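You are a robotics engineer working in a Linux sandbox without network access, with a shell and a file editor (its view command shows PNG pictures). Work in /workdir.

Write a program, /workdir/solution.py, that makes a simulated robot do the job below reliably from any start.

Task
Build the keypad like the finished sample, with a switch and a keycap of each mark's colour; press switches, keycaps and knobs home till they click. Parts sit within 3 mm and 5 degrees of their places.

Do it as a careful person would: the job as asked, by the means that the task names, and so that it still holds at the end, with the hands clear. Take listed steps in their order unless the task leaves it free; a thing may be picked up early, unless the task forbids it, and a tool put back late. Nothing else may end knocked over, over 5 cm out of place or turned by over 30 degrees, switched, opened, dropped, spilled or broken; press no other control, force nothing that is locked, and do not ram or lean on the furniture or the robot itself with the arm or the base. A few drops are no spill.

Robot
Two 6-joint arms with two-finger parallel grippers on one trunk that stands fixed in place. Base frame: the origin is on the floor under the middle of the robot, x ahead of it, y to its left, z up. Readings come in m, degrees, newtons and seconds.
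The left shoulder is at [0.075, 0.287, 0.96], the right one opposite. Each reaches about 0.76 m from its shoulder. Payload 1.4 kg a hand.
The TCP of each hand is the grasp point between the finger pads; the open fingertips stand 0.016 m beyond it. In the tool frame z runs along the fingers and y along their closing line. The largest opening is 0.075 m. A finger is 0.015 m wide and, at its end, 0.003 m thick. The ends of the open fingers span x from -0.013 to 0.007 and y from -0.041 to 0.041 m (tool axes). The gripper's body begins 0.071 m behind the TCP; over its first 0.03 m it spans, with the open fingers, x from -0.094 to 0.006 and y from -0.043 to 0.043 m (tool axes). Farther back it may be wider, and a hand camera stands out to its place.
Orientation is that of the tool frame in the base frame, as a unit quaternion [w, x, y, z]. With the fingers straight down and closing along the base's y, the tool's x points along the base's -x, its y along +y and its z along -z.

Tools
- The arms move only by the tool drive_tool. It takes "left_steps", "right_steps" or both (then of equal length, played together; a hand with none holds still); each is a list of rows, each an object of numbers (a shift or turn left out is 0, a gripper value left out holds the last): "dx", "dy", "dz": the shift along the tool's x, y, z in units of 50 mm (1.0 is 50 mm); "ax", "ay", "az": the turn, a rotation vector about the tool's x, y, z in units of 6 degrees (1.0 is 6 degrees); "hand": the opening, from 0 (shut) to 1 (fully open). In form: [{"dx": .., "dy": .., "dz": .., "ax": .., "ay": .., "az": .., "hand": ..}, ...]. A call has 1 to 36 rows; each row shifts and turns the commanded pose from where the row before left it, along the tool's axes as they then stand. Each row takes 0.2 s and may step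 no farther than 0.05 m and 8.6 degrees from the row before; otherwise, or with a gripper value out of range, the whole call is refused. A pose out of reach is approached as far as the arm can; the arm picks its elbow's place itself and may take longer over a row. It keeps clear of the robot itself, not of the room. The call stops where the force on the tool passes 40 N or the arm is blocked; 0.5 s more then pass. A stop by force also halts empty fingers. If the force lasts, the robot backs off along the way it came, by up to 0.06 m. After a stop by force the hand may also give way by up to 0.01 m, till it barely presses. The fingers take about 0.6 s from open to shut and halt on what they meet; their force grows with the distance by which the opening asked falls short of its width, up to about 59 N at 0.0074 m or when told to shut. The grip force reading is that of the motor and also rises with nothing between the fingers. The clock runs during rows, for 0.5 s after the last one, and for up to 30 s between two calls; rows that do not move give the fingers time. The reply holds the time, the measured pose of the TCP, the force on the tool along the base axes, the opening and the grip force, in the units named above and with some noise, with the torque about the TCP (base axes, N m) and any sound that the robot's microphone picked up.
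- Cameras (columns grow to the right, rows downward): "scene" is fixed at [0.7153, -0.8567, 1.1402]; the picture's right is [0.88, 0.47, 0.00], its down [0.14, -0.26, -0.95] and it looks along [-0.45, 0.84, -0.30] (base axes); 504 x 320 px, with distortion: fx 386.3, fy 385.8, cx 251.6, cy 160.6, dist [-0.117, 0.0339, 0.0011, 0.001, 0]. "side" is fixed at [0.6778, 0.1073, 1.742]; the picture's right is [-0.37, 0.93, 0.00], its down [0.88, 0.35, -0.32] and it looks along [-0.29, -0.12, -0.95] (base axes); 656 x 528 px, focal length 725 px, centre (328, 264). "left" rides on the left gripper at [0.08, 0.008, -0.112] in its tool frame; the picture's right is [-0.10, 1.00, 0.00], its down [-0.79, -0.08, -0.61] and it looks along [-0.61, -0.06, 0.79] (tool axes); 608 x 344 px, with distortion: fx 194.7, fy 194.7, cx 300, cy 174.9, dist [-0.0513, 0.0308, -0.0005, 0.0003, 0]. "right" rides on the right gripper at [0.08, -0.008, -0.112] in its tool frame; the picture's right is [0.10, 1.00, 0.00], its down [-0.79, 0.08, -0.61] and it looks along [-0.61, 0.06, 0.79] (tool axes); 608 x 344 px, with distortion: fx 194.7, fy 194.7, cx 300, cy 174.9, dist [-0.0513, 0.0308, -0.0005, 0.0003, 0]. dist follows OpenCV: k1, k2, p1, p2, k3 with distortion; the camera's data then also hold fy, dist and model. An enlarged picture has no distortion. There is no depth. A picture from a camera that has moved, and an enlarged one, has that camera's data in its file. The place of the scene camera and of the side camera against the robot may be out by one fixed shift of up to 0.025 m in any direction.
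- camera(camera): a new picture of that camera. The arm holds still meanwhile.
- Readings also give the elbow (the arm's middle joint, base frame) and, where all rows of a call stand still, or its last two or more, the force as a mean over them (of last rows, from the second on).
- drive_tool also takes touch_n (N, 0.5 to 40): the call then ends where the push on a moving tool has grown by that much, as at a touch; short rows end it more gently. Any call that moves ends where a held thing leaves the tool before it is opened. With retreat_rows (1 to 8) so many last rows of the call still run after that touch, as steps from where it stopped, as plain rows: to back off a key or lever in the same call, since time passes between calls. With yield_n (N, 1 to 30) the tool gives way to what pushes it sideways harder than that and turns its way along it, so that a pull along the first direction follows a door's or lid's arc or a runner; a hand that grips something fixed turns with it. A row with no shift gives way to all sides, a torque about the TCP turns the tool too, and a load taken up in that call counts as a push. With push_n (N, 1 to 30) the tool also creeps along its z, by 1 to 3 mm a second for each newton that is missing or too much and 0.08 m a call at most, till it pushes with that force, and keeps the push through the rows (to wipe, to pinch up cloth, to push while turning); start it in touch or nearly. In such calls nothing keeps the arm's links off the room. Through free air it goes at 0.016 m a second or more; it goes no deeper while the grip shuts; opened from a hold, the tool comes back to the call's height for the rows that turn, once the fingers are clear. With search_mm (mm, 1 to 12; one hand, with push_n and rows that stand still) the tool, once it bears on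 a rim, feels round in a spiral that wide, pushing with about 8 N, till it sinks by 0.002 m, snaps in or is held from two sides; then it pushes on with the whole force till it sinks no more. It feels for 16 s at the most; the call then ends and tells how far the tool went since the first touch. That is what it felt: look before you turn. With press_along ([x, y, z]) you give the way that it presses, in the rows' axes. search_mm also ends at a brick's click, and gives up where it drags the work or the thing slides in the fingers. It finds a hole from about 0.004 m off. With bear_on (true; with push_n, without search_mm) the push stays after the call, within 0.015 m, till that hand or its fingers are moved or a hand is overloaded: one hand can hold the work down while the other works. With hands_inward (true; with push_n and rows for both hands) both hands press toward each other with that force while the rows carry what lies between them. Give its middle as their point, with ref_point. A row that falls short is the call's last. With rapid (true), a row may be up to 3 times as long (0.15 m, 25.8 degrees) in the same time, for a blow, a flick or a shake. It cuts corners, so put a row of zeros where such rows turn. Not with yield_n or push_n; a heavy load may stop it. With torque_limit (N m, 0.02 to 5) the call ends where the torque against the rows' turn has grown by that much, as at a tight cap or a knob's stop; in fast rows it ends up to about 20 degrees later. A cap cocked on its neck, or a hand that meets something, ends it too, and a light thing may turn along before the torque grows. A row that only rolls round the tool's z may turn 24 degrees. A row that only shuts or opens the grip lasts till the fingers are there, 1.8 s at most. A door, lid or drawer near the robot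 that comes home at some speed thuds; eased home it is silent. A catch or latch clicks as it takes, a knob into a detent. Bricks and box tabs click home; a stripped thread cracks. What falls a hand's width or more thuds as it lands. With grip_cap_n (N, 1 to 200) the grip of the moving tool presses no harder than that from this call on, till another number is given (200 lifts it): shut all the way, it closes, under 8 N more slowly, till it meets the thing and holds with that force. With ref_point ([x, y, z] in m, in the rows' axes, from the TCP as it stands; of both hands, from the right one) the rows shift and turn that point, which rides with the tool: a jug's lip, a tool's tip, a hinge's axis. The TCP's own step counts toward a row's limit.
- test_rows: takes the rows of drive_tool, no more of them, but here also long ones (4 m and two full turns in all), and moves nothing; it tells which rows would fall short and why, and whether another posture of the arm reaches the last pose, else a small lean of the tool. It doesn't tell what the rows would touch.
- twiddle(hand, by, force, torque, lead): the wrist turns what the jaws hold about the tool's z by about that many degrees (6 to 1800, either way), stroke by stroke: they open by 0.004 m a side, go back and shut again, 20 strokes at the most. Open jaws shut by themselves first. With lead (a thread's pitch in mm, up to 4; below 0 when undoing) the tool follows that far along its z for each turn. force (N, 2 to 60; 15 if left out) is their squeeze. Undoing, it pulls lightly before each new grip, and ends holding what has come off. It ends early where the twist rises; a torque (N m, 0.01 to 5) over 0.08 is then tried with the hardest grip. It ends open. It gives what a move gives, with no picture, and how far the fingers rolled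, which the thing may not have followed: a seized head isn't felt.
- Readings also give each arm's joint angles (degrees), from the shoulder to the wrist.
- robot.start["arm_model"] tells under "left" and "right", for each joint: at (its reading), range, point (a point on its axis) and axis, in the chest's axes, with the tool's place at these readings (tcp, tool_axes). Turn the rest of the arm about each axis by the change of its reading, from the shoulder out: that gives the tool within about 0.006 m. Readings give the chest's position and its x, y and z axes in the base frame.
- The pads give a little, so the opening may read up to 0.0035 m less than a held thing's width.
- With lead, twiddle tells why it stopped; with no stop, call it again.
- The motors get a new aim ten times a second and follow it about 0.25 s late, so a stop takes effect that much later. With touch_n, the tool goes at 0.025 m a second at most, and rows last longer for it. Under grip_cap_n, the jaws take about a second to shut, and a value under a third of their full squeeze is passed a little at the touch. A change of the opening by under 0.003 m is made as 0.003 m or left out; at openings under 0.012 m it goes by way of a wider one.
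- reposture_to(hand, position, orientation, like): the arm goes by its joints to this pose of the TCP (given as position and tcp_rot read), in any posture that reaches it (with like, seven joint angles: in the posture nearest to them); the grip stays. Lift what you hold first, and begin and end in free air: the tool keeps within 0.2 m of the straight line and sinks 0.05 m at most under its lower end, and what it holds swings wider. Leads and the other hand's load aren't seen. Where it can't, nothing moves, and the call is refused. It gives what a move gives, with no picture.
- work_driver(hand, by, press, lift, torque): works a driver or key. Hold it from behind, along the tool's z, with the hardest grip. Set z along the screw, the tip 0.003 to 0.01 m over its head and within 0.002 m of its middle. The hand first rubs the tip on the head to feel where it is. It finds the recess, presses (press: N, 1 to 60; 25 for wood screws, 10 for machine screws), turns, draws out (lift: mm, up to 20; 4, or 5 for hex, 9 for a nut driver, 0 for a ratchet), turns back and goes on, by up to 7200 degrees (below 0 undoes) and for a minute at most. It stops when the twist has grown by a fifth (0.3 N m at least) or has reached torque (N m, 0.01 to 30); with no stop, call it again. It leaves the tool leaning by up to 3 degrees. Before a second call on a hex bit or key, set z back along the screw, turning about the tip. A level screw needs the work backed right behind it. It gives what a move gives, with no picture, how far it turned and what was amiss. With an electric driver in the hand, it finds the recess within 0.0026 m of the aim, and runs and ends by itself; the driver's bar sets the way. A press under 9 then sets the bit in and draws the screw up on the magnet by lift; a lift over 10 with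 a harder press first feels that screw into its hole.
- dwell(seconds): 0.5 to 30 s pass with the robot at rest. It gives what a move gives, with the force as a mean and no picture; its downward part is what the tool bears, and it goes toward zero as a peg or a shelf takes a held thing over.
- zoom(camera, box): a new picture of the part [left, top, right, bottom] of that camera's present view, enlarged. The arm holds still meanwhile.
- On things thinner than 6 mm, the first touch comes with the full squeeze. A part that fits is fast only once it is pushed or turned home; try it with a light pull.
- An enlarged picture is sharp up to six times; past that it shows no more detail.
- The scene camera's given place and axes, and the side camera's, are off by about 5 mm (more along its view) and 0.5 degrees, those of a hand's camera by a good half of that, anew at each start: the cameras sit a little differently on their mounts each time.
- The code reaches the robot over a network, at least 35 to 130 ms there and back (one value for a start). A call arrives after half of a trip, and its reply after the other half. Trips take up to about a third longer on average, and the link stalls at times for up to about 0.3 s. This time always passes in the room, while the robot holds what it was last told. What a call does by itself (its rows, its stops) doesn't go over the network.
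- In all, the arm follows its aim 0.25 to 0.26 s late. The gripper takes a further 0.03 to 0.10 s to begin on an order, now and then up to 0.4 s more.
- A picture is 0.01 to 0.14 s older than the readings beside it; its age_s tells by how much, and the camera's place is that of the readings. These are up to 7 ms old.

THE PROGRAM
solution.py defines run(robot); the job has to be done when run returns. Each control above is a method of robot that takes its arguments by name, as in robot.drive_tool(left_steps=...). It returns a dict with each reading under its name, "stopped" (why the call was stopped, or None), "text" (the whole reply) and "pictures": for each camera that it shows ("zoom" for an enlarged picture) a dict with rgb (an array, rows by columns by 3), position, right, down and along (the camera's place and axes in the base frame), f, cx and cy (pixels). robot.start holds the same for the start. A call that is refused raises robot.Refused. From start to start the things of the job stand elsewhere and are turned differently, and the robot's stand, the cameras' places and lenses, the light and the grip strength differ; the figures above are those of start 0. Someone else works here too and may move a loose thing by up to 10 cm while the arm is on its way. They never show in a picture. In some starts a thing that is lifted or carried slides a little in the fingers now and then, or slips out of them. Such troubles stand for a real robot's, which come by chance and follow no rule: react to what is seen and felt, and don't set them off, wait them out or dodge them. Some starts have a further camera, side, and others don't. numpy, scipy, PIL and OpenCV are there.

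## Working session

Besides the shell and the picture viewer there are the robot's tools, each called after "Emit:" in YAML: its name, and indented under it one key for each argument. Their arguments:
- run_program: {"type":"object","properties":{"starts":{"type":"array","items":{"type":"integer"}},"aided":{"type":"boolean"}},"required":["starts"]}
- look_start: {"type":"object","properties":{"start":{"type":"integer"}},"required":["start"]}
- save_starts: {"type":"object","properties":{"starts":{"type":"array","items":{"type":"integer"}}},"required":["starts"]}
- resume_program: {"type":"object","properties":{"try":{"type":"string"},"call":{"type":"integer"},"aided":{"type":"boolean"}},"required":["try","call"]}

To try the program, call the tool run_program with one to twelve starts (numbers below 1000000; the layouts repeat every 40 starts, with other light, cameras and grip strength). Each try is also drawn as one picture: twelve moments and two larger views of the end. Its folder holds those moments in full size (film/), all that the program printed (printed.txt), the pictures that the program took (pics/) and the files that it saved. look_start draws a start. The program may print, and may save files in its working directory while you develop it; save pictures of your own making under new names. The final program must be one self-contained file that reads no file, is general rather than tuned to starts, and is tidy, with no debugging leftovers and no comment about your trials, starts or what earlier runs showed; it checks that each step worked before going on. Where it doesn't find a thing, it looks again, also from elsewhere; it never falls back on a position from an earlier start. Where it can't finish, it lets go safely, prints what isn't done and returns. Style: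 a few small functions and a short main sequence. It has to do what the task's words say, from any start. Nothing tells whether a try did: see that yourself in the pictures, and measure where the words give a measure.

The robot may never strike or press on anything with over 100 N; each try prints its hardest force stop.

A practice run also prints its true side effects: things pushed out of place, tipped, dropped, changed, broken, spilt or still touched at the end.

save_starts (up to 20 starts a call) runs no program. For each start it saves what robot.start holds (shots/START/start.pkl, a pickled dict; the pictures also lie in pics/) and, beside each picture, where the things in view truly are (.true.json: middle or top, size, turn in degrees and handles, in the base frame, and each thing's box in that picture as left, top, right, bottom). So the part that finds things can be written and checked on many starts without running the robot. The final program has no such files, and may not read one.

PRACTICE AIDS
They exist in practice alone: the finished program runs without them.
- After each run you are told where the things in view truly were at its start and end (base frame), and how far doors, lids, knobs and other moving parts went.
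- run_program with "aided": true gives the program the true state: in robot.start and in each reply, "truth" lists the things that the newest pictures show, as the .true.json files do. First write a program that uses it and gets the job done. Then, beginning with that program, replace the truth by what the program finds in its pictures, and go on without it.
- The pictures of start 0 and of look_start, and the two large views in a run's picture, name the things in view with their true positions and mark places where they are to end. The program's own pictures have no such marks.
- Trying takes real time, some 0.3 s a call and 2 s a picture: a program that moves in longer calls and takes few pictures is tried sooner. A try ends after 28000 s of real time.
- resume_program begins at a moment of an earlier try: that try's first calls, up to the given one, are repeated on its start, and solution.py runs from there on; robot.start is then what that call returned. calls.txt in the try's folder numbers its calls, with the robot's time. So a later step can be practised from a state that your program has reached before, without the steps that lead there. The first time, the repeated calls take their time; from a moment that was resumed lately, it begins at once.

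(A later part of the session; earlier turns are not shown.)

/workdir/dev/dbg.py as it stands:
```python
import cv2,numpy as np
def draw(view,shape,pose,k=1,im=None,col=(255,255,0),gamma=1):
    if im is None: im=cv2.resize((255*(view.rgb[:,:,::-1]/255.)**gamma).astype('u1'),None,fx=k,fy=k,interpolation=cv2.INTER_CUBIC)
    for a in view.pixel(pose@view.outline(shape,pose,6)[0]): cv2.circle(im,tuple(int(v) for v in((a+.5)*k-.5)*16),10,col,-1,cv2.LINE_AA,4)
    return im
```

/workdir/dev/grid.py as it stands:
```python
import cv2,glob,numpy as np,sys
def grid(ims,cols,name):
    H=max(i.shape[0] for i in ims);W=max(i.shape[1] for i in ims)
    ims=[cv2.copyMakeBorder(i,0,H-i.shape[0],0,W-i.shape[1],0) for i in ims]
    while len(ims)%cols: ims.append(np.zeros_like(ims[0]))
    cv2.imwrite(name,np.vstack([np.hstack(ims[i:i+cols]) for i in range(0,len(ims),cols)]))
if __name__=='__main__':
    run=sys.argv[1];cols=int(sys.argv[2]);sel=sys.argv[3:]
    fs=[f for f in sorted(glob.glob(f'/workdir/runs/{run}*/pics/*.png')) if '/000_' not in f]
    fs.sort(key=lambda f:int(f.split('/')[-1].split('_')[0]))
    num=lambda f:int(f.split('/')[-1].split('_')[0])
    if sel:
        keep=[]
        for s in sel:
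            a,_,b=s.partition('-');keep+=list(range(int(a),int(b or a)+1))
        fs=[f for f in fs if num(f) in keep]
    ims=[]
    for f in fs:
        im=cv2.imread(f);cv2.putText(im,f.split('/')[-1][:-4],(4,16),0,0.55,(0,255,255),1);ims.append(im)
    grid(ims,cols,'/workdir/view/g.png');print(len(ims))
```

Emit:
run_program:
  starts: [7000,7003,7007,7012,7016,7019,7021,7026,7030,7035]

```text
start 7000: the program ran to its end; ended at 1649 s after 848 calls; force stops 0; side effects: none; picture: runs/043_start7000/film.png
truly, at the start (base frame, m): keypad case middle [0.563, -0.04, 0.768], turned -90.0 degrees; keypad bezel middle [0.455, -0.03, 0.754], turned -90.0 degrees; green key switch middle [0.504, -0.071, 0.758], turned 170.0 degrees; green keycap middle [0.499, -0.112, 0.755], turned 110.0 degrees; red key switch middle [0.614, 0.074, 0.758], turned 159.0 degrees; red keycap middle [0.512, -0.276, 0.755], turned 90.0 degrees; blue key switch middle [0.441, 0.328, 0.758], turned -141.0 degrees; blue keycap middle [0.4, -0.048, 0.755], turned 69.0 degrees; yellow key switch middle [0.429, 0.098, 0.758], turned -51.0 degrees; yellow keycap middle [0.531, -0.167, 0.755], turned -141.0 degrees; purple key switch middle [0.445, 0.288, 0.758], turned 52.0 degrees; purple keycap middle [0.43, -0.178, 0.755], turned 168.0 degrees; orange key switch middle [0.48, 0.109, 0.758], turned -29.0 degrees; orange keycap middle [0.587, -0.171, 0.755], turned 107.0 degrees; brass knob middle [0.623, 0.01, 0.758], turned -174.0 degrees; brass knob middle [0.589, -0.247, 0.758], turned -172.0 degrees
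truly, at the end (base frame, m): keypad case middle [0.47, 0.206, 0.768], turned -92.0 degrees; keypad bezel middle [0.469, 0.205, 0.77], turned -92.0 degrees; green key switch middle [0.472, 0.253, 0.769], turned -2.0 degrees; green keycap middle [0.472, 0.253, 0.777], turned 86.0 degrees; red key switch middle [0.471, 0.234, 0.769], turned -1.0 degrees; red keycap middle [0.471, 0.234, 0.777], turned 89.0 degrees; blue key switch middle [0.47, 0.215, 0.769], turned 179.0 degrees; blue keycap middle [0.47, 0.215, 0.777], turned 88.0 degrees; yellow key switch middle [0.47, 0.196, 0.769], turned -4.0 degrees; yellow keycap middle [0.47, 0.196, 0.777], turned 178.0 degrees; purple key switch middle [0.469, 0.177, 0.769], turned -92.0 degrees; purple keycap middle [0.469, 0.177, 0.777], turned 177.0 degrees; orange key switch middle [0.468, 0.158, 0.769], turned -92.0 degrees; orange keycap middle [0.468, 0.158, 0.777], turned 88.0 degrees; brass knob middle [0.467, 0.13, 0.782], turned 141.0 degrees; brass knob middle [0.473, 0.282, 0.782], turned 100.0 degrees
orange switch: the hand does not get round it
orange switch: the hand does not get round it
orange switch: the hand does not get round it
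orange switch: the hand does not get round it
orange switch: the hand does not get round it
orange switch: the hand does not get round it
orange switch: the hand does not get round it
orange switch: the hand does not get round it
orange switch: the hand does not get round it

start 7003: the program ran to its end; ended at 1541 s after 808 calls; force stops 0; side effects: none; picture: runs/043_start7003/film.png
truly, at the start (base frame, m): keypad case middle [0.502, -0.021, 0.768], turned -89.0 degrees; keypad bezel middle [0.416, -0.033, 0.754], turned -99.0 degrees; green key switch middle [0.401, 0.313, 0.758], turned -95.0 degrees; green keycap middle [0.418, 0.117, 0.755], turned 131.0 degrees; red key switch middle [0.444, 0.174, 0.758], turned -111.0 degrees; red keycap middle [0.608, -0.129, 0.755], turned -177.0 degrees; blue key switch middle [0.355, 0.1, 0.758], turned -70.0 degrees; blue keycap middle [0.484, -0.189, 0.755], turned 94.0 degrees; yellow key switch middle [0.386, 0.162, 0.758], turned -39.0 degrees; yellow keycap middle [0.387, -0.174, 0.755], turned 156.0 degrees; purple key switch middle [0.564, 0.056, 0.758], turned -61.0 degrees; purple keycap middle [0.494, -0.288, 0.755], turned -91.0 degrees; orange key switch middle [0.352, 0.014, 0.758], turned -75.0 degrees; orange keycap middle [0.588, -0.195, 0.755], turned -113.0 degrees; brass knob middle [0.343, -0.082, 0.758], turned -84.0 degrees; brass knob middle [0.573, -0.279, 0.758], turned 103.0 degrees
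truly, at the end (base frame, m): keypad case middle [0.456, -0.172, 0.768], turned -104.0 degrees; keypad bezel middle [0.457, -0.173, 0.77], turned -104.0 degrees; green key switch middle [0.467, -0.126, 0.769], turned -104.0 degrees; green keycap middle [0.467, -0.126, 0.777], turned -14.0 degrees; red key switch middle [0.463, -0.144, 0.769], turned -103.0 degrees; red keycap middle [0.463, -0.144, 0.777], turned -104.0 degrees; blue key switch middle [0.458, -0.163, 0.769], turned -13.0 degrees; blue keycap middle [0.458, -0.163, 0.777], turned -15.0 degrees; yellow key switch middle [0.454, -0.181, 0.769], turned -14.0 degrees; yellow keycap middle [0.454, -0.181, 0.777], turned 166.0 degrees; purple key switch middle [0.449, -0.2, 0.769], turned -13.0 degrees; purple keycap middle [0.449, -0.2, 0.777], turned -106.0 degrees; orange key switch middle [0.445, -0.218, 0.769], turned -14.0 degrees; orange keycap middle [0.445, -0.218, 0.777], turned -14.0 degrees; brass knob middle [0.438, -0.246, 0.782], turned -105.0 degrees; brass knob middle [0.474, -0.098, 0.782], turned 137.0 degrees
blue keycap: it does not go in
purple keycap: it does not go in

start 7007: the program ran to its end; ended at 1238 s after 666 calls; force stops 0; side effects: none; picture: runs/043_start7007/film.png
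truly, at the start (base frame, m): keypad case middle [0.564, 0.029, 0.768], turned -89.0 degrees; keypad bezel middle [0.493, 0.021, 0.754], turned -93.0 degrees; green key switch middle [0.488, 0.224, 0.758], turned 63.0 degrees; green keycap middle [0.627, 0.06, 0.755], turned 54.0 degrees; red key switch middle [0.439, 0.305, 0.758], turned -172.0 degrees; red keycap middle [0.535, -0.23, 0.755], turned -15.0 degrees; blue key switch middle [0.525, -0.106, 0.758], turned 110.0 degrees; blue keycap middle [0.418, -0.075, 0.755], turned 30.0 degrees; yellow key switch middle [0.631, 0.115, 0.758], turned 138.0 degrees; yellow keycap middle [0.417, -0.033, 0.755], turned -53.0 degrees; purple key switch middle [0.476, 0.331, 0.758], turned 114.0 degrees; purple keycap middle [0.383, 0.048, 0.755], turned -44.0 degrees; orange key switch middle [0.429, 0.36, 0.758], turned 83.0 degrees; orange keycap middle [0.644, -0.078, 0.755], turned -75.0 degrees; brass knob middle [0.63, -0.033, 0.758], turned 28.0 degrees; brass knob middle [0.534, -0.149, 0.758], turned -24.0 degrees
truly, at the end (base frame, m): keypad case middle [0.41, 0.187, 0.768], turned -90.0 degrees; keypad bezel middle [0.41, 0.186, 0.77], turned -90.0 degrees; green key switch middle [0.41, 0.234, 0.769], turned -1.0 degrees; green keycap middle [0.41, 0.234, 0.777], turned 0.0 degrees; red key switch middle [0.41, 0.215, 0.769], turned 1.0 degrees; red keycap middle [0.41, 0.215, 0.777], turned -180.0 degrees; blue key switch middle [0.41, 0.196, 0.769], turned -90.0 degrees; blue keycap middle [0.41, 0.196, 0.777], turned 1.0 degrees; yellow key switch middle [0.41, 0.177, 0.769], turned 91.0 degrees; yellow keycap middle [0.41, 0.177, 0.777], turned 0.0 degrees; purple key switch middle [0.41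, 0.158, 0.769], turned 1.0 degrees; purple keycap middle [0.41, 0.158, 0.777], turned 1.0 degrees; orange key switch middle [0.41, 0.139, 0.769], turned 0.0 degrees; orange keycap middle [0.41, 0.139, 0.777], turned -180.0 degrees; brass knob middle [0.41, 0.111, 0.782], turned -105.0 degrees; brass knob middle [0.409, 0.263, 0.782], turned -102.0 degrees
brass knob: it slipped out of the fingers

start 7012: the program ran to its end; ended at 2500 s after 1007 calls; force stops 1, the hardest at 40 N; side effects: none; picture: runs/043_start7012/film.png
truly, at the start (base frame, m): keypad case middle [0.52, 0.07, 0.768], turned -90.0 degrees; keypad bezel middle [0.405, 0.07, 0.754], turned -90.0 degrees; green key switch middle [0.455, 0.076, 0.758], turned -64.0 degrees; green keycap middle [0.594, -0.094, 0.755], turned -81.0 degrees; red key switch middle [0.42, 0.402, 0.758], turned -45.0 degrees; red keycap middle [0.569, -0.165, 0.755], turned -166.0 degrees; blue key switch middle [0.458, 0.026, 0.758], turned 21.0 degrees; blue keycap middle [0.499, -0.077, 0.755], turned 17.0 degrees; yellow key switch middle [0.394, 0.266, 0.758], turned -176.0 degrees; yellow keycap middle [0.417, -0.079, 0.755], turned 64.0 degrees; purple key switch middle [0.45, 0.273, 0.758], turned -144.0 degrees; purple keycap middle [0.573, -0.024, 0.755], turned -126.0 degrees; orange key switch middle [0.397, 0.204, 0.758], turned -49.0 degrees; orange keycap middle [0.453, -0.027, 0.755], turned -1.0 degrees; brass knob middle [0.545, -0.075, 0.758], turned -105.0 degrees; brass knob middle [0.413, -0.211, 0.758], turned -152.0 degrees
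truly, at the end (base frame, m): keypad case middle [0.48, -0.081, 0.772], turned -99.0 degrees; keypad bezel middle [0.485, -0.06, 0.784], turned -98.0 degrees; green key switch middle [0.488, -0.034, 0.775], turned 81.0 degrees; green keycap middle [0.488, -0.034, 0.784], turned -9.0 degrees; red key switch middle [0.485, -0.053, 0.774], turned -99.0 degrees; red keycap middle [0.485, -0.053, 0.783], turned -99.0 degrees; blue key switch middle [0.482, -0.072, 0.774], turned -9.0 degrees; blue keycap middle [0.477, -0.021, 0.755], turned 26.0 degrees; yellow key switch middle [0.479, -0.09, 0.773], turned 171.0 degrees; yellow keycap middle [0.479, -0.091, 0.781], turned 80.0 degrees; purple key switch middle [0.475, -0.109, 0.772], turned 171.0 degrees; purple keycap middle [0.476, -0.11, 0.78], turned -99.0 degrees; orange key switch middle [0.472, -0.128, 0.771], turned -100.0 degrees; orange keycap middle [0.473, -0.128, 0.78], turned -99.0 degrees; brass knob middle [0.545, -0.075, 0.758], turned -105.0 degrees; brass knob middle [0.413, -0.211, 0.758], turned -152.0 degrees
case: it is not where it was seen
blue switch: it is not where it was seen
blue keycap: it is not to be seen
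blue keycap: it is not to be seen
white bezel: it is not in its seat
white bezel: it is not to be seen
white bezel: it is not to be seen
Not done: blue keycap
Not done: white bezel
Not done: brass knob
Not done: brass knob

start 7016: the program ran to its end; ended at 1103 s after 592 calls; force stops 1, the hardest at 40 N; side effects: none; picture: runs/043_start7016/film.png
truly, at the start (base frame, m): keypad case middle [0.47, 0.02, 0.768], turned -90.0 degrees; keypad bezel middle [0.341, 0.047, 0.754], turned -88.0 degrees; green key switch middle [0.5, -0.103, 0.758], turned -115.0 degrees; green keycap middle [0.554, -0.17, 0.755], turned 110.0 degrees; red key switch middle [0.34, 0.252, 0.758], turned -134.0 degrees; red keycap middle [0.381, -0.227, 0.755], turned 95.0 degrees; blue key switch middle [0.361, -0.113, 0.758], turned 43.0 degrees; blue keycap middle [0.52, 0.122, 0.755], turned 69.0 degrees; yellow key switch middle [0.398, 0.288, 0.758], turned 35.0 degrees; yellow keycap middle [0.401, -0.002, 0.755], turned 121.0 degrees; purple key switch middle [0.307, 0.342, 0.758], turned 11.0 degrees; purple keycap middle [0.492, -0.203, 0.755], turned 10.0 degrees; orange key switch middle [0.526, 0.007, 0.758], turned -147.0 degrees; orange keycap middle [0.501, -0.261, 0.755], turned 174.0 degrees; brass knob middle [0.408, -0.127, 0.758], turned -146.0 degrees; brass knob middle [0.528, -0.036, 0.758], turned -107.0 degrees
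truly, at the end (base frame, m): keypad case middle [0.469, 0.02, 0.768], turned -90.0 degrees; keypad bezel middle [0.469, 0.019, 0.77], turned -90.0 degrees; green key switch middle [0.469, 0.068, 0.769], turned 89.0 degrees; green keycap middle [0.469, 0.068, 0.777], turned -90.0 degrees; red key switch middle [0.469, 0.048, 0.769], turned -180.0 degrees; red keycap middle [0.469, 0.048, 0.777], turned -90.0 degrees; blue key switch middle [0.469, 0.029, 0.769], turned 0.0 degrees; blue keycap middle [0.469, 0.029, 0.777], turned 0.0 degrees; yellow key switch middle [0.469, 0.01, 0.769], turned 0.0 degrees; yellow keycap middle [0.469, 0.01, 0.777], turned 90.0 degrees; purple key switch middle [0.47, -0.009, 0.769], turned 0.0 degrees; purple keycap middle [0.47, -0.009, 0.777], turned 90.0 degrees; orange key switch middle [0.47, -0.028, 0.769], turned -90.0 degrees; orange keycap middle [0.47, -0.028, 0.777], turned -179.0 degrees; brass knob middle [0.469, 0.096, 0.782], turned 169.0 degrees; brass knob middle [0.47, -0.056, 0.782], turned 166.0 degrees

start 7019: the program ran to its end; ended at 896 s after 489 calls; force stops 0; side effects: none; picture: runs/043_start7019/film.png
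truly, at the start (base frame, m): keypad case middle [0.52, 0.12, 0.768], turned -90.0 degrees; keypad bezel middle [0.387, 0.187, 0.754], turned -95.0 degrees; green key switch middle [0.455, 0.118, 0.758], turned -176.0 degrees; green keycap middle [0.465, -0.135, 0.755], turned -75.0 degrees; red key switch middle [0.419, 0.451, 0.758], turned 33.0 degrees; red keycap middle [0.436, 0.028, 0.755], turned 177.0 degrees; blue key switch middle [0.451, 0.248, 0.758], turned 47.0 degrees; blue keycap middle [0.479, -0.005, 0.755], turned -128.0 degrees; yellow key switch middle [0.405, 0.352, 0.758], turned 91.0 degrees; yellow keycap middle [0.458, 0.193, 0.755], turned 134.0 degrees; purple key switch middle [0.37, 0.316, 0.758], turned 60.0 degrees; purple keycap middle [0.366, -0.005, 0.755], turned 129.0 degrees; orange key switch middle [0.582, 0.15, 0.758], turned 100.0 degrees; orange keycap middle [0.434, -0.058, 0.755], turned -102.0 degrees; brass knob middle [0.58, 0.11, 0.758], turned 72.0 degrees; brass knob middle [0.402, -0.103, 0.758], turned 52.0 degrees
truly, at the end (base frame, m): keypad case middle [0.52, 0.12, 0.768], turned -90.0 degrees; keypad bezel middle [0.52, 0.12, 0.77], turned -90.0 degrees; green key switch middle [0.52, 0.167, 0.769], turned 92.0 degrees; green keycap middle [0.52, 0.167, 0.777], turned 0.0 degrees; red key switch middle [0.52, 0.148, 0.769], turned -180.0 degrees; red keycap middle [0.52, 0.148, 0.777], turned -90.0 degrees; blue key switch middle [0.52, 0.129, 0.769], turned -90.0 degrees; blue keycap middle [0.52, 0.129, 0.777], turned -180.0 degrees; yellow key switch middle [0.52, 0.11, 0.769], turned -89.0 degrees; yellow keycap middle [0.52, 0.11, 0.777], turned 90.0 degrees; purple key switch middle [0.521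, 0.091, 0.769], turned 0.0 degrees; purple keycap middle [0.521, 0.091, 0.777], turned -90.0 degrees; orange key switch middle [0.521, 0.072, 0.769], turned 1.0 degrees; orange keycap middle [0.521, 0.072, 0.777], turned -179.0 degrees; brass knob middle [0.521, 0.044, 0.782], turned 8.0 degrees; brass knob middle [0.52, 0.196, 0.782], turned 34.0 degrees
green keycap: it is not where it was seen

start 7021: the program ran to its end; ended at 1267 s after 684 calls; force stops 0; side effects: none; picture: runs/043_start7021/film.png
truly, at the start (base frame, m): keypad case middle [0.47, -0.03, 0.768], turned -90.0 degrees; keypad bezel middle [0.355, -0.03, 0.754], turned -90.0 degrees; green key switch middle [0.395, 0.108, 0.758], turned -94.0 degrees; green keycap middle [0.409, 0.066, 0.755], turned -131.0 degrees; red key switch middle [0.333, 0.151, 0.758], turned -64.0 degrees; red keycap middle [0.482, -0.308, 0.755], turned -73.0 degrees; blue key switch middle [0.373, 0.285, 0.758], turned 105.0 degrees; blue keycap middle [0.416, -0.113, 0.755], turned 19.0 degrees; yellow key switch middle [0.523, 0.03, 0.758], turned 160.0 degrees; yellow keycap middle [0.304, -0.108, 0.755], turned -4.0 degrees; purple key switch middle [0.363, 0.216, 0.758], turned 50.0 degrees; purple keycap middle [0.486, -0.198, 0.755], turned -165.0 degrees; orange key switch middle [0.386, 0.143, 0.758], turned 69.0 degrees; orange keycap middle [0.313, -0.215, 0.755], turned -40.0 degrees; brass knob middle [0.375, -0.152, 0.758], turned -171.0 degrees; brass knob middle [0.497, -0.238, 0.758], turned -56.0 degrees
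truly, at the end (base frame, m): keypad case middle [0.47, -0.029, 0.768], turned -90.0 degrees; keypad bezel middle [0.47, -0.029, 0.77], turned -90.0 degrees; green key switch middle [0.47, 0.018, 0.769], turned -90.0 degrees; green keycap middle [0.47, 0.018, 0.777], turned -90.0 degrees; red key switch middle [0.47, -0.001, 0.769], turned -90.0 degrees; red keycap middle [0.47, -0.001, 0.777], turned 0.0 degrees; blue key switch middle [0.47, -0.02, 0.769], turned 90.0 degrees; blue keycap middle [0.47, -0.02, 0.777], turned 0.0 degrees; yellow key switch middle [0.47, -0.039, 0.769], turned 180.0 degrees; yellow keycap middle [0.47, -0.039, 0.777], turned 0.0 degrees; purple key switch middle [0.47, -0.058, 0.769], turned 89.0 degrees; purple keycap middle [0.47, -0.058, 0.777], turned -180.0 degrees; orange key switch middle [0.47, -0.077, 0.769], turned 90.0 degrees; orange keycap middle [0.47, -0.077, 0.777], turned -1.0 degrees; brass knob middle [0.47, -0.105, 0.782], turned -89.0 degrees; brass knob middle [0.47, 0.047, 0.782], turned 99.0 degrees
brass knob: it slipped out of the fingers

start 7026: the program ran to its end; ended at 1041 s after 567 calls; force stops 0; side effects: none; picture: runs/043_start7026/film.png
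truly, at the start (base frame, m): keypad case middle [0.47, -0.03, 0.768], turned -90.0 degrees; keypad bezel middle [0.368, -0.017, 0.754], turned -78.0 degrees; green key switch middle [0.451, 0.087, 0.758], turned -83.0 degrees; green keycap middle [0.522, -0.032, 0.755], turned 37.0 degrees; red key switch middle [0.3, -0.055, 0.758], turned -101.0 degrees; red keycap middle [0.439, -0.24, 0.755], turned -29.0 degrees; blue key switch middle [0.343, 0.191, 0.758], turned 172.0 degrees; blue keycap middle [0.395, 0.123, 0.755], turned -53.0 degrees; yellow key switch middle [0.366, 0.232, 0.758], turned 7.0 degrees; yellow keycap middle [0.33, 0.138, 0.755], turned -167.0 degrees; purple key switch middle [0.326, -0.148, 0.758], turned -140.0 degrees; purple keycap middle [0.534, 0.029, 0.755], turned 18.0 degrees; orange key switch middle [0.321, 0.246, 0.758], turned -123.0 degrees; orange keycap middle [0.492, -0.167, 0.755], turned -103.0 degrees; brass knob middle [0.379, -0.174, 0.758], turned -57.0 degrees; brass knob middle [0.52, -0.121, 0.758], turned 7.0 degrees
truly, at the end (base frame, m): keypad case middle [0.471, -0.03, 0.768], turned -91.0 degrees; keypad bezel middle [0.471, -0.031, 0.77], turned -90.0 degrees; green key switch middle [0.471, 0.018, 0.769], turned 0.0 degrees; green keycap middle [0.471, 0.018, 0.777], turned 1.0 degrees; red key switch middle [0.471, -0.001, 0.769], turned -89.0 degrees; red keycap middle [0.471, -0.001, 0.777], turned 90.0 degrees; blue key switch middle [0.471, -0.021, 0.769], turned 179.0 degrees; blue keycap middle [0.471, -0.021, 0.777], turned 0.0 degrees; yellow key switch middle [0.471, -0.04, 0.769], turned 1.0 degrees; yellow keycap middle [0.471, -0.04, 0.777], turned 179.0 degrees; purple key switch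 middle [0.47, -0.059, 0.769], turned -91.0 degrees; purple keycap middle [0.47, -0.059, 0.777], turned -1.0 degrees; orange key switch middle [0.47, -0.078, 0.769], turned 0.0 degrees; orange keycap middle [0.47, -0.078, 0.777], turned -91.0 degrees; brass knob middle [0.47, -0.106, 0.782], turned -160.0 degrees; brass knob middle [0.471, 0.046, 0.782], turned 10.0 degrees

start 7030: the program ran to its end; ended at 834 s after 476 calls; force stops 0; side effects: none; picture: runs/043_start7030/film.png
truly, at the start (base frame, m): keypad case middle [0.371, 0.091, 0.768], turned -90.0 degrees; keypad bezel middle [0.304, 0.111, 0.754], turned -92.0 degrees; green key switch middle [0.313, 0.36, 0.758], turned -35.0 degrees; green keycap middle [0.273, -0.123, 0.755], turned 92.0 degrees; red key switch middle [0.306, 0.319, 0.758], turned 83.0 degrees; red keycap middle [0.326, -0.168, 0.755], turned 77.0 degrees; blue key switch middle [0.271, -0.022, 0.758], turned -16.0 degrees; blue keycap middle [0.342, 0.293, 0.755], turned -27.0 degrees; yellow key switch middle [0.426, -0.019, 0.758], turned 81.0 degrees; yellow keycap middle [0.467, 0.096, 0.755], turned -12.0 degrees; purple key switch middle [0.437, 0.141, 0.758], turned -169.0 degrees; purple keycap middle [0.488, -0.147, 0.755], turned -143.0 degrees; orange key switch middle [0.432, 0.184, 0.758], turned 172.0 degrees; orange keycap middle [0.234, 0.033, 0.755], turned 121.0 degrees; brass knob middle [0.45, 0.047, 0.758], turned -6.0 degrees; brass knob middle [0.24, 0.133, 0.758], turned -163.0 degrees
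truly, at the end (base frame, m): keypad case middle [0.37, 0.091, 0.768], turned -90.0 degrees; keypad bezel middle [0.371, 0.091, 0.77], turned -90.0 degrees; green key switch middle [0.37, 0.139, 0.768], turned -90.0 degrees; green keycap middle [0.37, 0.139, 0.777], turned 0.0 degrees; red key switch middle [0.37, 0.119, 0.769], turned 90.0 degrees; red keycap middle [0.37, 0.119, 0.777], turned 0.0 degrees; blue key switch middle [0.37, 0.1, 0.769], turned 0.0 degrees; blue keycap middle [0.37, 0.1, 0.777], turned -90.0 degrees; yellow key switch middle [0.37, 0.081, 0.769], turned 90.0 degrees; yellow keycap middle [0.37, 0.081, 0.777], turned 0.0 degrees; purple key switch middle [0.37, 0.062, 0.768], turned -180.0 degrees; purple keycap middle [0.37, 0.062, 0.777], turned -90.0 degrees; orange key switch middle [0.37, 0.043, 0.769], turned -179.0 degrees; orange keycap middle [0.37, 0.043, 0.777], turned 180.0 degrees; brass knob middle [0.37, 0.015, 0.782], turned -6.0 degrees; brass knob middle [0.371, 0.167, 0.782], turned 108.0 degrees

start 7035: the program ran to its end; ended at 1140 s after 616 calls; force stops 0; side effects: none; picture: runs/043_start7035/film.png
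truly, at the start (base frame, m): keypad case middle [0.509, -0.173, 0.768], turned -101.0 degrees; keypad bezel middle [0.355, -0.03, 0.754], turned -90.0 degrees; green key switch middle [0.427, 0.065, 0.758], turned 34.0 degrees; green keycap middle [0.432, -0.24, 0.755], turned 179.0 degrees; red key switch middle [0.296, -0.058, 0.758], turned -160.0 degrees; red keycap middle [0.303, -0.216, 0.755], turned 111.0 degrees; blue key switch middle [0.522, 0.025, 0.758], turned -147.0 degrees; blue keycap middle [0.405, -0.181, 0.755], turned 3.0 degrees; yellow key switch middle [0.301, 0.111, 0.758], turned -93.0 degrees; yellow keycap middle [0.346, 0.115, 0.755], turned -148.0 degrees; purple key switch middle [0.468, 0.01, 0.758], turned -43.0 degrees; purple keycap middle [0.342, -0.166, 0.755], turned 133.0 degrees; orange key switch middle [0.351, 0.268, 0.758], turned 80.0 degrees; orange keycap middle [0.519, 0.066, 0.755], turned 89.0 degrees; brass knob middle [0.421, -0.131, 0.758], turned 101.0 degrees; brass knob middle [0.511, -0.303, 0.758], turned -86.0 degrees
truly, at the end (base frame, m): keypad case middle [0.508, -0.172, 0.768], turned -101.0 degrees; keypad bezel middle [0.508, -0.172, 0.77], turned -101.0 degrees; green key switch middle [0.517, -0.125, 0.769], turned -11.0 degrees; green keycap middle [0.517, -0.125, 0.777], turned 169.0 degrees; red key switch middle [0.513, -0.144, 0.769], turned -101.0 degrees; red keycap middle [0.513, -0.144, 0.777], turned 169.0 degrees; blue key switch middle [0.51, -0.162, 0.769], turned -101.0 degrees; blue keycap middle [0.51, -0.162, 0.777], turned -11.0 degrees; yellow key switch middle [0.506, -0.181, 0.769], turned -12.0 degrees; yellow keycap middle [0.506, -0.181, 0.777], turned 168.0 degrees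; purple key switch middle [0.502, -0.2, 0.769], turned -101.0 degrees; purple keycap middle [0.502, -0.2, 0.777], turned 170.0 degrees; orange key switch middle [0.499, -0.218, 0.769], turned -11.0 degrees; orange keycap middle [0.499, -0.218, 0.777], turned 79.0 degrees; brass knob middle [0.523, -0.097, 0.782], turned 148.0 degrees; brass knob middle [0.493, -0.246, 0.782], turned -176.0 degrees
blue keycap: it does not go in
brass knob: it slipped out of the fingers
```

View /workdir/runs/043_start7012/film.png

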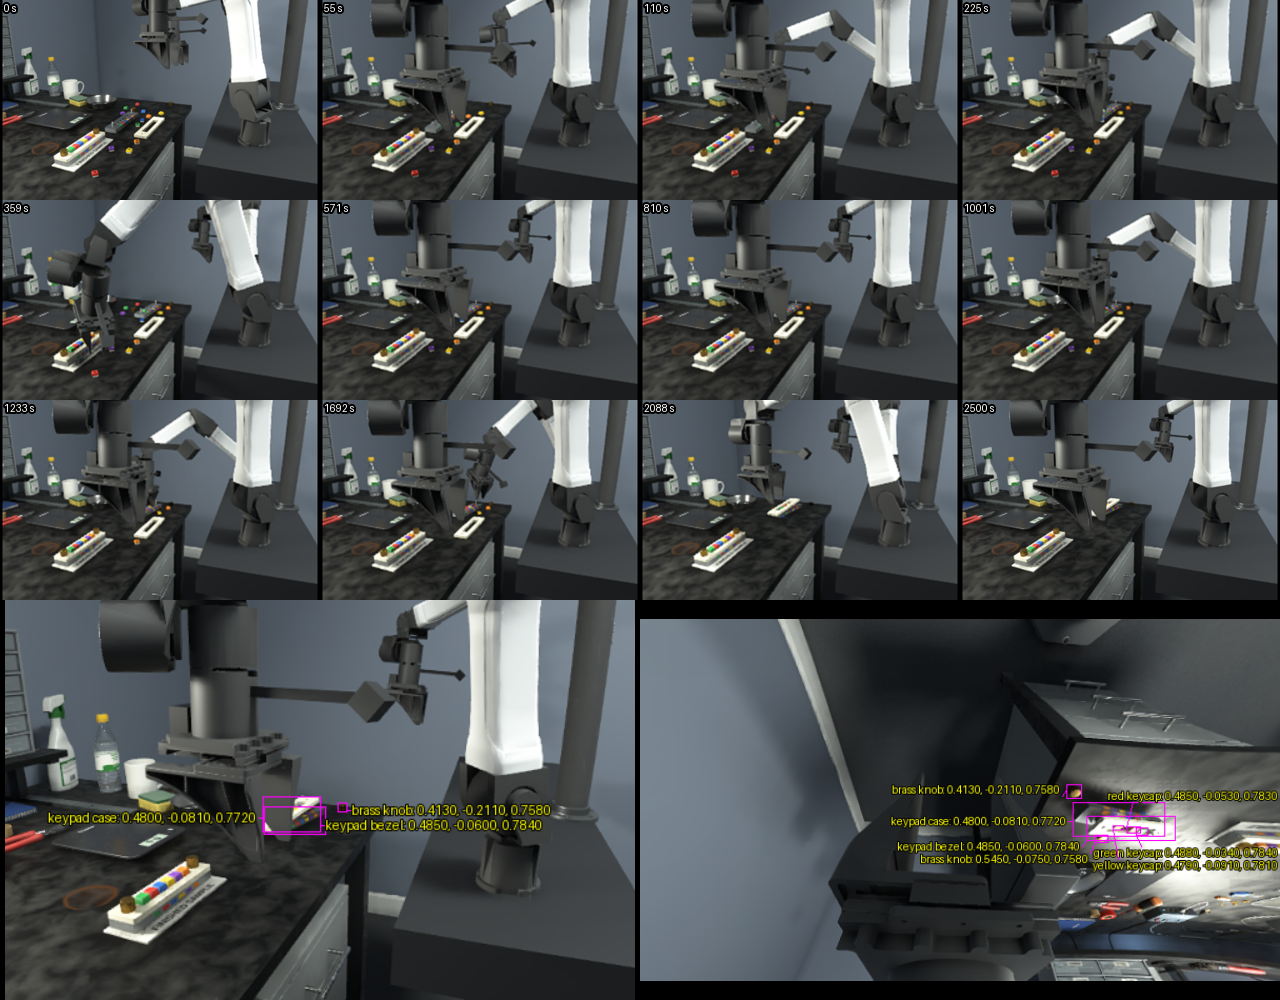

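```bash
cd /workdir/runs/043_start7012; ls; cat printed.txt; head -130 calls.txt | awk '{printf "%s | ", $0} NR%4==0{print ""}'; ls pics | head -120 | tr '\n' ' '; cat /workdir/dev/show.py; cat /workdir/dev/wrap.py
```

```text
calls.txt
film
film.png
pics
printed.txt
solution.py
case: it is not where it was seen
blue switch: it is not where it was seen
blue keycap: it is not to be seen
blue keycap: it is not to be seen
white bezel: it is not in its seat
white bezel: it is not to be seen
white bezel: it is not to be seen
Not done: blue keycap
Not done: white bezel
Not done: brass knob
Not done: brass knob
1 3.0 s drive_tool | 2 5.2 s drive_tool | 3 5.3 s zoom | 4 10.3 s drive_tool | 
5 10.4 s zoom | 6 11.4 s drive_tool | 7 11.5 s zoom | 8 12.6 s drive_tool | 
9 12.7 s zoom | 10 15.5 s drive_tool | 11 15.6 s zoom | 12 19.9 s drive_tool | 
13 20.1 s zoom | 14 21.1 s drive_tool | 15 21.2 s zoom | 16 22.2 s drive_tool | 
17 22.3 s zoom | 18 24.7 s drive_tool | 19 24.9 s zoom | 20 31.1 s drive_tool | 
21 31.2 s zoom | 22 38.4 s drive_tool | 23 42.0 s drive_tool | 24 42.1 s zoom | 
25 46.4 s drive_tool | 26 46.5 s zoom | 27 47.5 s drive_tool | 28 47.6 s zoom | 
29 48.6 s drive_tool | 30 48.8 s zoom | 31 51.0 s drive_tool | 32 51.1 s zoom | 
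33 55.5 s drive_tool | 34 55.6 s zoom | 35 56.6 s drive_tool | 36 56.7 s zoom | 
37 57.7 s drive_tool | 38 57.9 s zoom | 39 65.5 s drive_tool | 40 65.6 s zoom | 
41 72.1 s drive_tool | 42 72.2 s zoom | 43 74.4 s drive_tool | 44 77.0 s drive_tool | 
45 77.2 s zoom | 46 80.2 s drive_tool | 47 80.3 s zoom | 48 83.4 s drive_tool | 
49 83.5 s zoom | 50 86.5 s drive_tool | 51 86.7 s zoom | 52 87.9 s drive_tool | 
53 89.9 s drive_tool | 54 92.7 s drive_tool | 55 94.7 s drive_tool | 56 95.7 s drive_tool | 
57 96.7 s drive_tool | 58 97.7 s drive_tool | 59 98.8 s drive_tool | 60 100.8 s drive_tool | 
61 104.3 s drive_tool | 62 104.4 s zoom | 63 110.0 s drive_tool | 64 110.1 s zoom | 
65 112.5 s drive_tool | 66 115.1 s drive_tool | 67 115.2 s zoom | 68 116.9 s drive_tool | 
69 122.3 s drive_tool | 70 126.1 s drive_tool | 71 126.2 s zoom | 72 128.6 s drive_tool | 
73 131.2 s drive_tool | 74 131.3 s zoom | 75 134.4 s drive_tool | 76 134.5 s zoom | 
77 135.6 s drive_tool | 78 138.1 s drive_tool | 79 138.2 s zoom | 80 141.5 s drive_tool | 
81 141.6 s zoom | 82 143.2 s drive_tool | 83 144.2 s drive_tool | 84 145.2 s drive_tool | 
85 146.3 s drive_tool | 86 147.7 s drive_tool | 87 148.7 s drive_tool | 88 148.8 s zoom | 
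89 152.7 s drive_tool | 90 152.8 s zoom | 91 155.4 s drive_tool | 92 158.0 s drive_tool | 
93 158.1 s zoom | 94 160.8 s drive_tool | 95 160.9 s zoom | 96 162.0 s drive_tool | 
97 164.0 s drive_tool | 98 167.0 s drive_tool | 99 169.2 s drive_tool | 100 170.2 s drive_tool | 
101 171.2 s drive_tool | 102 172.2 s drive_tool | 103 174.3 s drive_tool | 104 180.8 s drive_tool | 
105 185.6 s drive_tool | 106 185.7 s zoom | 107 188.1 s drive_tool | 108 190.7 s drive_tool | 
109 190.8 s zoom | 110 193.9 s drive_tool | 111 194.0 s zoom | 112 197.1 s drive_tool | 
113 197.2 s zoom | 114 200.2 s drive_tool | 115 200.4 s zoom | 116 201.4 s drive_tool | 
117 203.4 s drive_tool | 118 209.1 s drive_tool | 119 209.2 s zoom | 120 212.1 s drive_tool | 
121 212.2 s zoom | 122 215.5 s drive_tool | 123 215.6 s zoom | 124 218.8 s drive_tool | 
125 219.1 s zoom | 126 225.0 s drive_tool | 127 225.1 s zoom | 128 228.3 s drive_tool | 
129 229.3 s drive_tool | 130 232.8 s drive_tool | 000_left.json 000_left.png 000_right.json 000_right.png 000_scene.json 000_scene.png 000_side.json 000_side.png 004_zoom.json 004_zoom.png 007_zoom.json 007_zoom.png 009_zoom.json 009_zoom.png 011_zoom.json 011_zoom.png 014_zoom.json 014_zoom.png 016_zoom.json 016_zoom.png 019_zoom.json 019_zoom.png 021_zoom.json 021_zoom.png 023_zoom.json 023_zoom.png 026_zoom.json 026_zoom.png 030_zoom.json 030_zoom.png 033_zoom.json 033_zoom.png 035_zoom.json 035_zoom.png 037_zoom.json 037_zoom.png 039_zoom.json 039_zoom.png 042_zoom.json 042_zoom.png 044_zoom.json 044_zoom.png 046_zoom.json 046_zoom.png 049_zoom.json 049_zoom.png 052_zoom.json 052_zoom.png 055_zoom.json 055_zoom.png 058_zoom.json 058_zoom.png 061_zoom.json 061_zoom.png 063_zoom.json 063_zoom.png 077_zoom.json 077_zoom.png 080_zoom.json 080_zoom.png 083_zoom.json 083_zoom.png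 089_zoom.json 089_zoom.png 092_zoom.json 092_zoom.png 095_zoom.json 095_zoom.png 098_zoom.json 098_zoom.png 1000_zoom.json 1000_zoom.png 1002_zoom.json 1002_zoom.png 1005_zoom.json 1005_zoom.png 1007_zoom.json 1007_zoom.png 1009_zoom.json 1009_zoom.png 100_zoom.json 100_zoom.png 1011_zoom.json 1011_zoom.png 1013_zoom.json 1013_zoom.png 1015_zoom.json 1015_zoom.png 1017_zoom.json 1017_zoom.png 1020_zoom.json 1020_zoom.png 1022_zoom.json 1022_zoom.png 1024_zoom.json 1024_zoom.png 1026_zoom.json 1026_zoom.png 1029_zoom.json 1029_zoom.png 1031_zoom.json 1031_zoom.png 1033_zoom.json 1033_zoom.png 1035_zoom.json 1035_zoom.png 1037_zoom.json 1037_zoom.png 1041_zoom.json 1041_zoom.png 1043_zoom.json 1043_zoom.png 1045_zoom.json 1045_zoom.png 1048_zoom.json 1048_zoom.png 1051_zoom.json 1051_zoom.png 1053_zoom.json 1053_zoom.png import cv2,glob,sys,os
from grid import grid
d=sorted(glob.glob('/workdir/runs/*'))[-1] if sys.argv[1]=='-' else glob.glob(f'/workdir/runs/{sys.argv[1]}*')[0]
cols=int(sys.argv[2]);fs=[]
for p in sys.argv[3:]: fs+=[f for f in sorted(glob.glob(d+'/'+p)) if '/000_' not in f or '000' in p]
ims=[]
for f in fs:
    im=cv2.imread(f);k=min(1,608/im.shape[1],346/im.shape[0])*float(os.environ.get('K',1));im=cv2.resize(im,None,fx=k,fy=k,interpolation=cv2.INTER_AREA)
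    cv2.putText(im,f.split('/')[-1][:-4],(4,16),0,0.55,(0,255,255),1);ims.append(im)
grid(ims,cols,'/workdir/view/g.png');print(d,len(ims))
"""Debug wrapper: logs and overlays around prog.py."""
import sys,time,pickle,os,traceback; sys.path.insert(0,'/workdir/dev')
import numpy as np,cv2,prog as P
from dbg import draw
np.set_printoptions(precision=1,suppress=True,linewidth=170)
P.Pose.__repr__=lambda s:f'<{(s.p*1000).round(1)} {np.degrees(P.rotvec(s.R)).round(1)}>'
LOG=[None];N=[0];T0=time.time();STAT={}
def log(*a): print(*a,file=LOG[0],flush=True)
def hook(obj,name,after=None,before=None):
    f=getattr(obj,name)
    def g(*a,**k):
        if before: before(*a,**k)
        r=f(*a,**k)
        if after: after(r,*a,**k)
        return r
    setattr(obj,name,g)
def save(view,tag,*pairs):
    im=None
    for (sh,p),c in zip(pairs,((255,255,0),(255,0,255),(0,255,0))*9): im=draw(view,sh,p,im=im,col=c,gamma=.75)
    if im is None: im=view.rgb[:,:,::-1]
    N[0]+=1;cv2.imwrite(f'v{N[0]:03d}_{tag}.jpg',im);return f'v{N[0]:03d}'
last={}
def a_refine(r,view,shape,*a,**k):
    if not hasattr(view,'fits'): view.fits=[]
    view.fits.append((shape,r[0],r[1]));last['view']=view
hook(P.View,'refine',a_refine)
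def a_look(v,arm,*a):
    u=last.get('look')
    if u is not None and last.get('taking') and hasattr(u,'fits'): tk(u,last['hand'])
    last['look']=v;last['hand']=arm.hand
def tk(u,hand):
    sh,p,q=u.fits[-1];log('   take',save(u,'take',(sh,p)),f'q{q:.2f} tip',(p.inv@hand@P.TIP)*1000,f'lean {p.lean/P.DEG:.1f}')
hook(P.Arm,'look',a_look)
def b_take(bench,g):
    last['taking']=True;last['look']=None;R=g.hand.R
    log(f'  plan w{g.width*1000:.0f} {g.part.colour} {g.part.kind.name} {g.arm.side} cost {g.cost:.1f} {'TOPPLED'+str(P.TOPPLED.index(g.part.kind)) if g.part.kind.toppled else ''} tilt {np.degrees(np.arccos(-R[2,2])):.0f} from {g.pose} q{g.part.quality:.2f} to {g.target}',"STOP-OVER" if g.stop else '')
    if g.stop: STAT['relay']=STAT.get('relay',0)+1
def a_take(r,bench,g):
    last['taking']=False;tk(last['look'],last['hand']);log(f'  gripped {g.arm.opening*1000:.1f} lag',g.arm.lag[:3]*1000)
hook(P,'take',a_take,b_take)
def a_send(ok,arm,rows):
    STAT['calls']=STAT.get('calls',0)+1
hook(P.Arm,'send',a_send)
def a_read(r,arm,reply):
    if reply.get('stopped'): log('  STOP',reply['stopped']);STAT['stops']=STAT.get('stops',0)+1
    for l in reply.get('text','').split('\n'):
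        if 'out of reach' in l: log('  SHORT',l[:6],l[55:220]);STAT['short']=STAT.get('short',0)+1
    if reply.get('heard'): log('  heard',reply['heard'])
    last['t']=reply.get('time_s',last.get('t'));last['reply']=reply
hook(P.Arm,'read',a_read)
def a_scan(r,bench,view,sought=None):
    if bench.handled in bench.upset and sought: pickle.dump((view.rgb,view.f,view.centre,view.pose,view.screens,bench.handled),open(f'v{N[0]+1:03d}.pkl','wb'))
    log('  scan',save(view,'scan',*[(p.kind.shape,p.pose) for p in bench.loose][:27]),len(bench.loose),[(p.label,p.kind.toppled and P.TOPPLED.index(p.kind),p.pose,round(p.quality,2)) for p in bench.loose if p.label in bench.upset and p.label==bench.handled])
hook(P.Bench,'scan_parts',a_scan)
def a_survey(r,bench):
    log('case',bench.case,bench.sureness,'sample',bench.sample,bench.colours[:6])
    for p in bench.loose: log('  ',p.colour,p.kind.name,p.pose,f'{p.quality:.2f}')
    for a in bench.arms.values(): log(a.side,'skew',np.degrees(a.skews).round(1).tolist(),'mount',a.mount)
hook(P,'survey',a_survey)
def a_site(r,bench): log('site',r,'case',bench.case,f"t={last.get('t')}")
hook(P,'work_site',a_site)
def b_onaim(arm): last['aim']=arm.aim,arm.tcp
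def a_onaim(r,arm):
    if not r: log('  OFF AIM',arm.side,last['aim'],arm.tcp,[l for l in last['reply']['text'].split('\n') if not l.startswith(('left','right','chest'))]);STAT['offaim']=STAT.get('offaim',0)+1
hook(P.Arm,'on_aim',a_onaim,b_onaim)
def b_held(arm,view,*a): last['g']=arm.gripped
def a_held(r,arm,view,*a):
    if arm.gripped is not last['g']: log('   SLID',last['g'].inv@arm.gripped)
    if arm.holding.kind.case:
        sc=view.screens;view.screens=sc[:2];log('   carried',save(view,'held',(arm.holding.kind.shape,arm.hand@arm.held)),[round(f[2],2) for f in view.fits],arm.hand@arm.held);view.screens=sc
hook(P,'see_held',a_held,b_held)
def b_insert(bench,arm,target): last['target']=target;last['pecks']=0
hook(P,'insert',None,b_insert)
def a_see(view,bench,arm,point,wide=False):
    pairs=[(bench.keypad,bench.case)];o=f'case q{max(f[2] for f in view.fits[-5 if wide else -1:]):.2f} lean {bench.case.lean/P.DEG:.1f} agree {bench.agreement(view,bench.case)}'
    if arm.holding and 'target' in last:
        pairs.append((arm.holding.kind.shape,arm.hand@arm.held));e=(bench.case@last['target']).inv@arm.hand@arm.held
        o+=f" held q{'/'.join(f'{f[2]:.2f}' for f in view.fits[:-6 if wide else -1])} d{(arm.gripped.inv@arm.held).p*1000} rel {e} rim {arm.holding.kind.rim*1000:.1f}"
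    sc=view.screens;view.screens=sc[:2];log('   see',save(view,'see',*pairs),'W' if wide else '',o);view.screens=sc
hook(P,'see_case',a_see)
hook(P.Arm,'press',lambda r,arm,n,rub=0:log(f'   press {n}'))
def a_insp(r,bench,arm,kind,target):
    v=last['view'];b=max(v.fits[-4:],key=lambda f:f[2]);log('  inspect',save(v,'insp',b[:2]),r,f'q{b[2]:.2f}')
hook(P,'inspect',a_insp)
def b_poke(*a): log('  POKE');STAT['poke']=STAT.get('poke',0)+1
hook(P,'poke',None,b_poke)
def b_fit(bench,kind,seat,colour): last['taking']=False;log(f"== {colour} {kind.name} t={last.get('t')} real {time.time()-T0:.0f}")
hook(P,'set_in',None,b_fit)
DROP=None
RNG=np.random.default_rng(5);dropped={}
def arm_drop(bench,arm,target):
    p=arm.holding;key=p.label+(round(float(target.p[0]),3),)
    if DROP and DROP(p) and key not in dropped: dropped[key]=1;last['drop']=arm
hook(P,'insert',None,arm_drop)
def b_send(arm,rows):
    if last.get('drop') is arm and len(rows)>=5 and arm.bottom(arm.tcp)>P.TABLE+.04:
        last['drop']=None;k=int(RNG.integers(0,len(rows)-4));rows[k]['hand']=(arm.opening+.012)/.075;rows[k+3]['hand']=0.0
        rows+=[{'dx':0.0}]*min(3,36-len(rows));log(f'  DROP injected row {k}/{len(rows)} from',arm.tcp,'to',arm.aim)
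hook(P.Arm,'send',None,b_send)
ONLY=None
RESUME=None
class Counted:
    def __init__(s,r): s.r=r;s.n=0;s.start=r.start;s.Refused=r.Refused
    def __getattr__(s,k):
        f=getattr(s.r,k)
        def g(**a): s.n+=1;return f(**a)
        return g
def snapshot(bench,k):
    import copy
    r=bench.robot;b=copy.copy(bench);b.robot=None;b.arms={s:copy.copy(a) for s,a in bench.arms.items()}
    for a in b.arms.values(): a.robot=None;a.lens={**a.lens,'rgb':np.zeros(a.lens['rgb'].shape,'u1')}
    class Pk(pickle.Pickler):
        def persistent_id(s,o): return (P.TOPPLED.index(o) if o.toppled else o.name) if isinstance(o,P.Kind) and not o.case else None
    os.makedirs('st',exist_ok=True);Pk(open(f'st/{r.n}.pkl','wb')).dump((b,k));log(f'#### step {k} call {r.n}')
def restore(robot,f):
    class U(pickle.Unpickler):
        def persistent_load(s,n): return P.TOPPLED[n] if isinstance(n,int) else getattr(P,n.upper())
    b,k=U(open(f,'rb')).load();b.robot=robot
    fresh=P.Bench.__new__(P.Bench)
    for a in b.arms.values(): a.robot=robot
    return b,k
def run(robot):
    robot=Counted(robot);b0=P.build;first=[0]
    def build(bench,kind,seat,colour):
        k=[s is seat for _,s in P.SEATS].index(True)
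        if k<first[0]: return True
        snapshot(bench,k);return b0(bench,kind,seat,colour)
    P.build=build
    if RESUME:
        bench,first[0]=restore(robot,RESUME);robot.n=int(RESUME.split('/')[-1][:-4])
        P.Bench=lambda robot:bench;P.survey=lambda bench:None
    if ONLY is not None:
        b=P.build;P.build=lambda bench,kind,seat,colour:b(bench,kind,seat,colour) if ONLY(kind,colour) else True;P.supported=lambda *a:True
    LOG[0]=open('log.txt','w');P.print=lambda *a:(log('!!',*a),last.__setitem__('taking',False),STAT.setdefault('setbacks',[]).append(a[0]))
    try: P.run(robot)
    except Exception: log(traceback.format_exc());raise
    from collections import Counter
    STAT['setbacks']=dict(Counter(STAT.get('setbacks',[])));print(STAT,f'real {time.time()-T0:.0f}');log('END',STAT)
```

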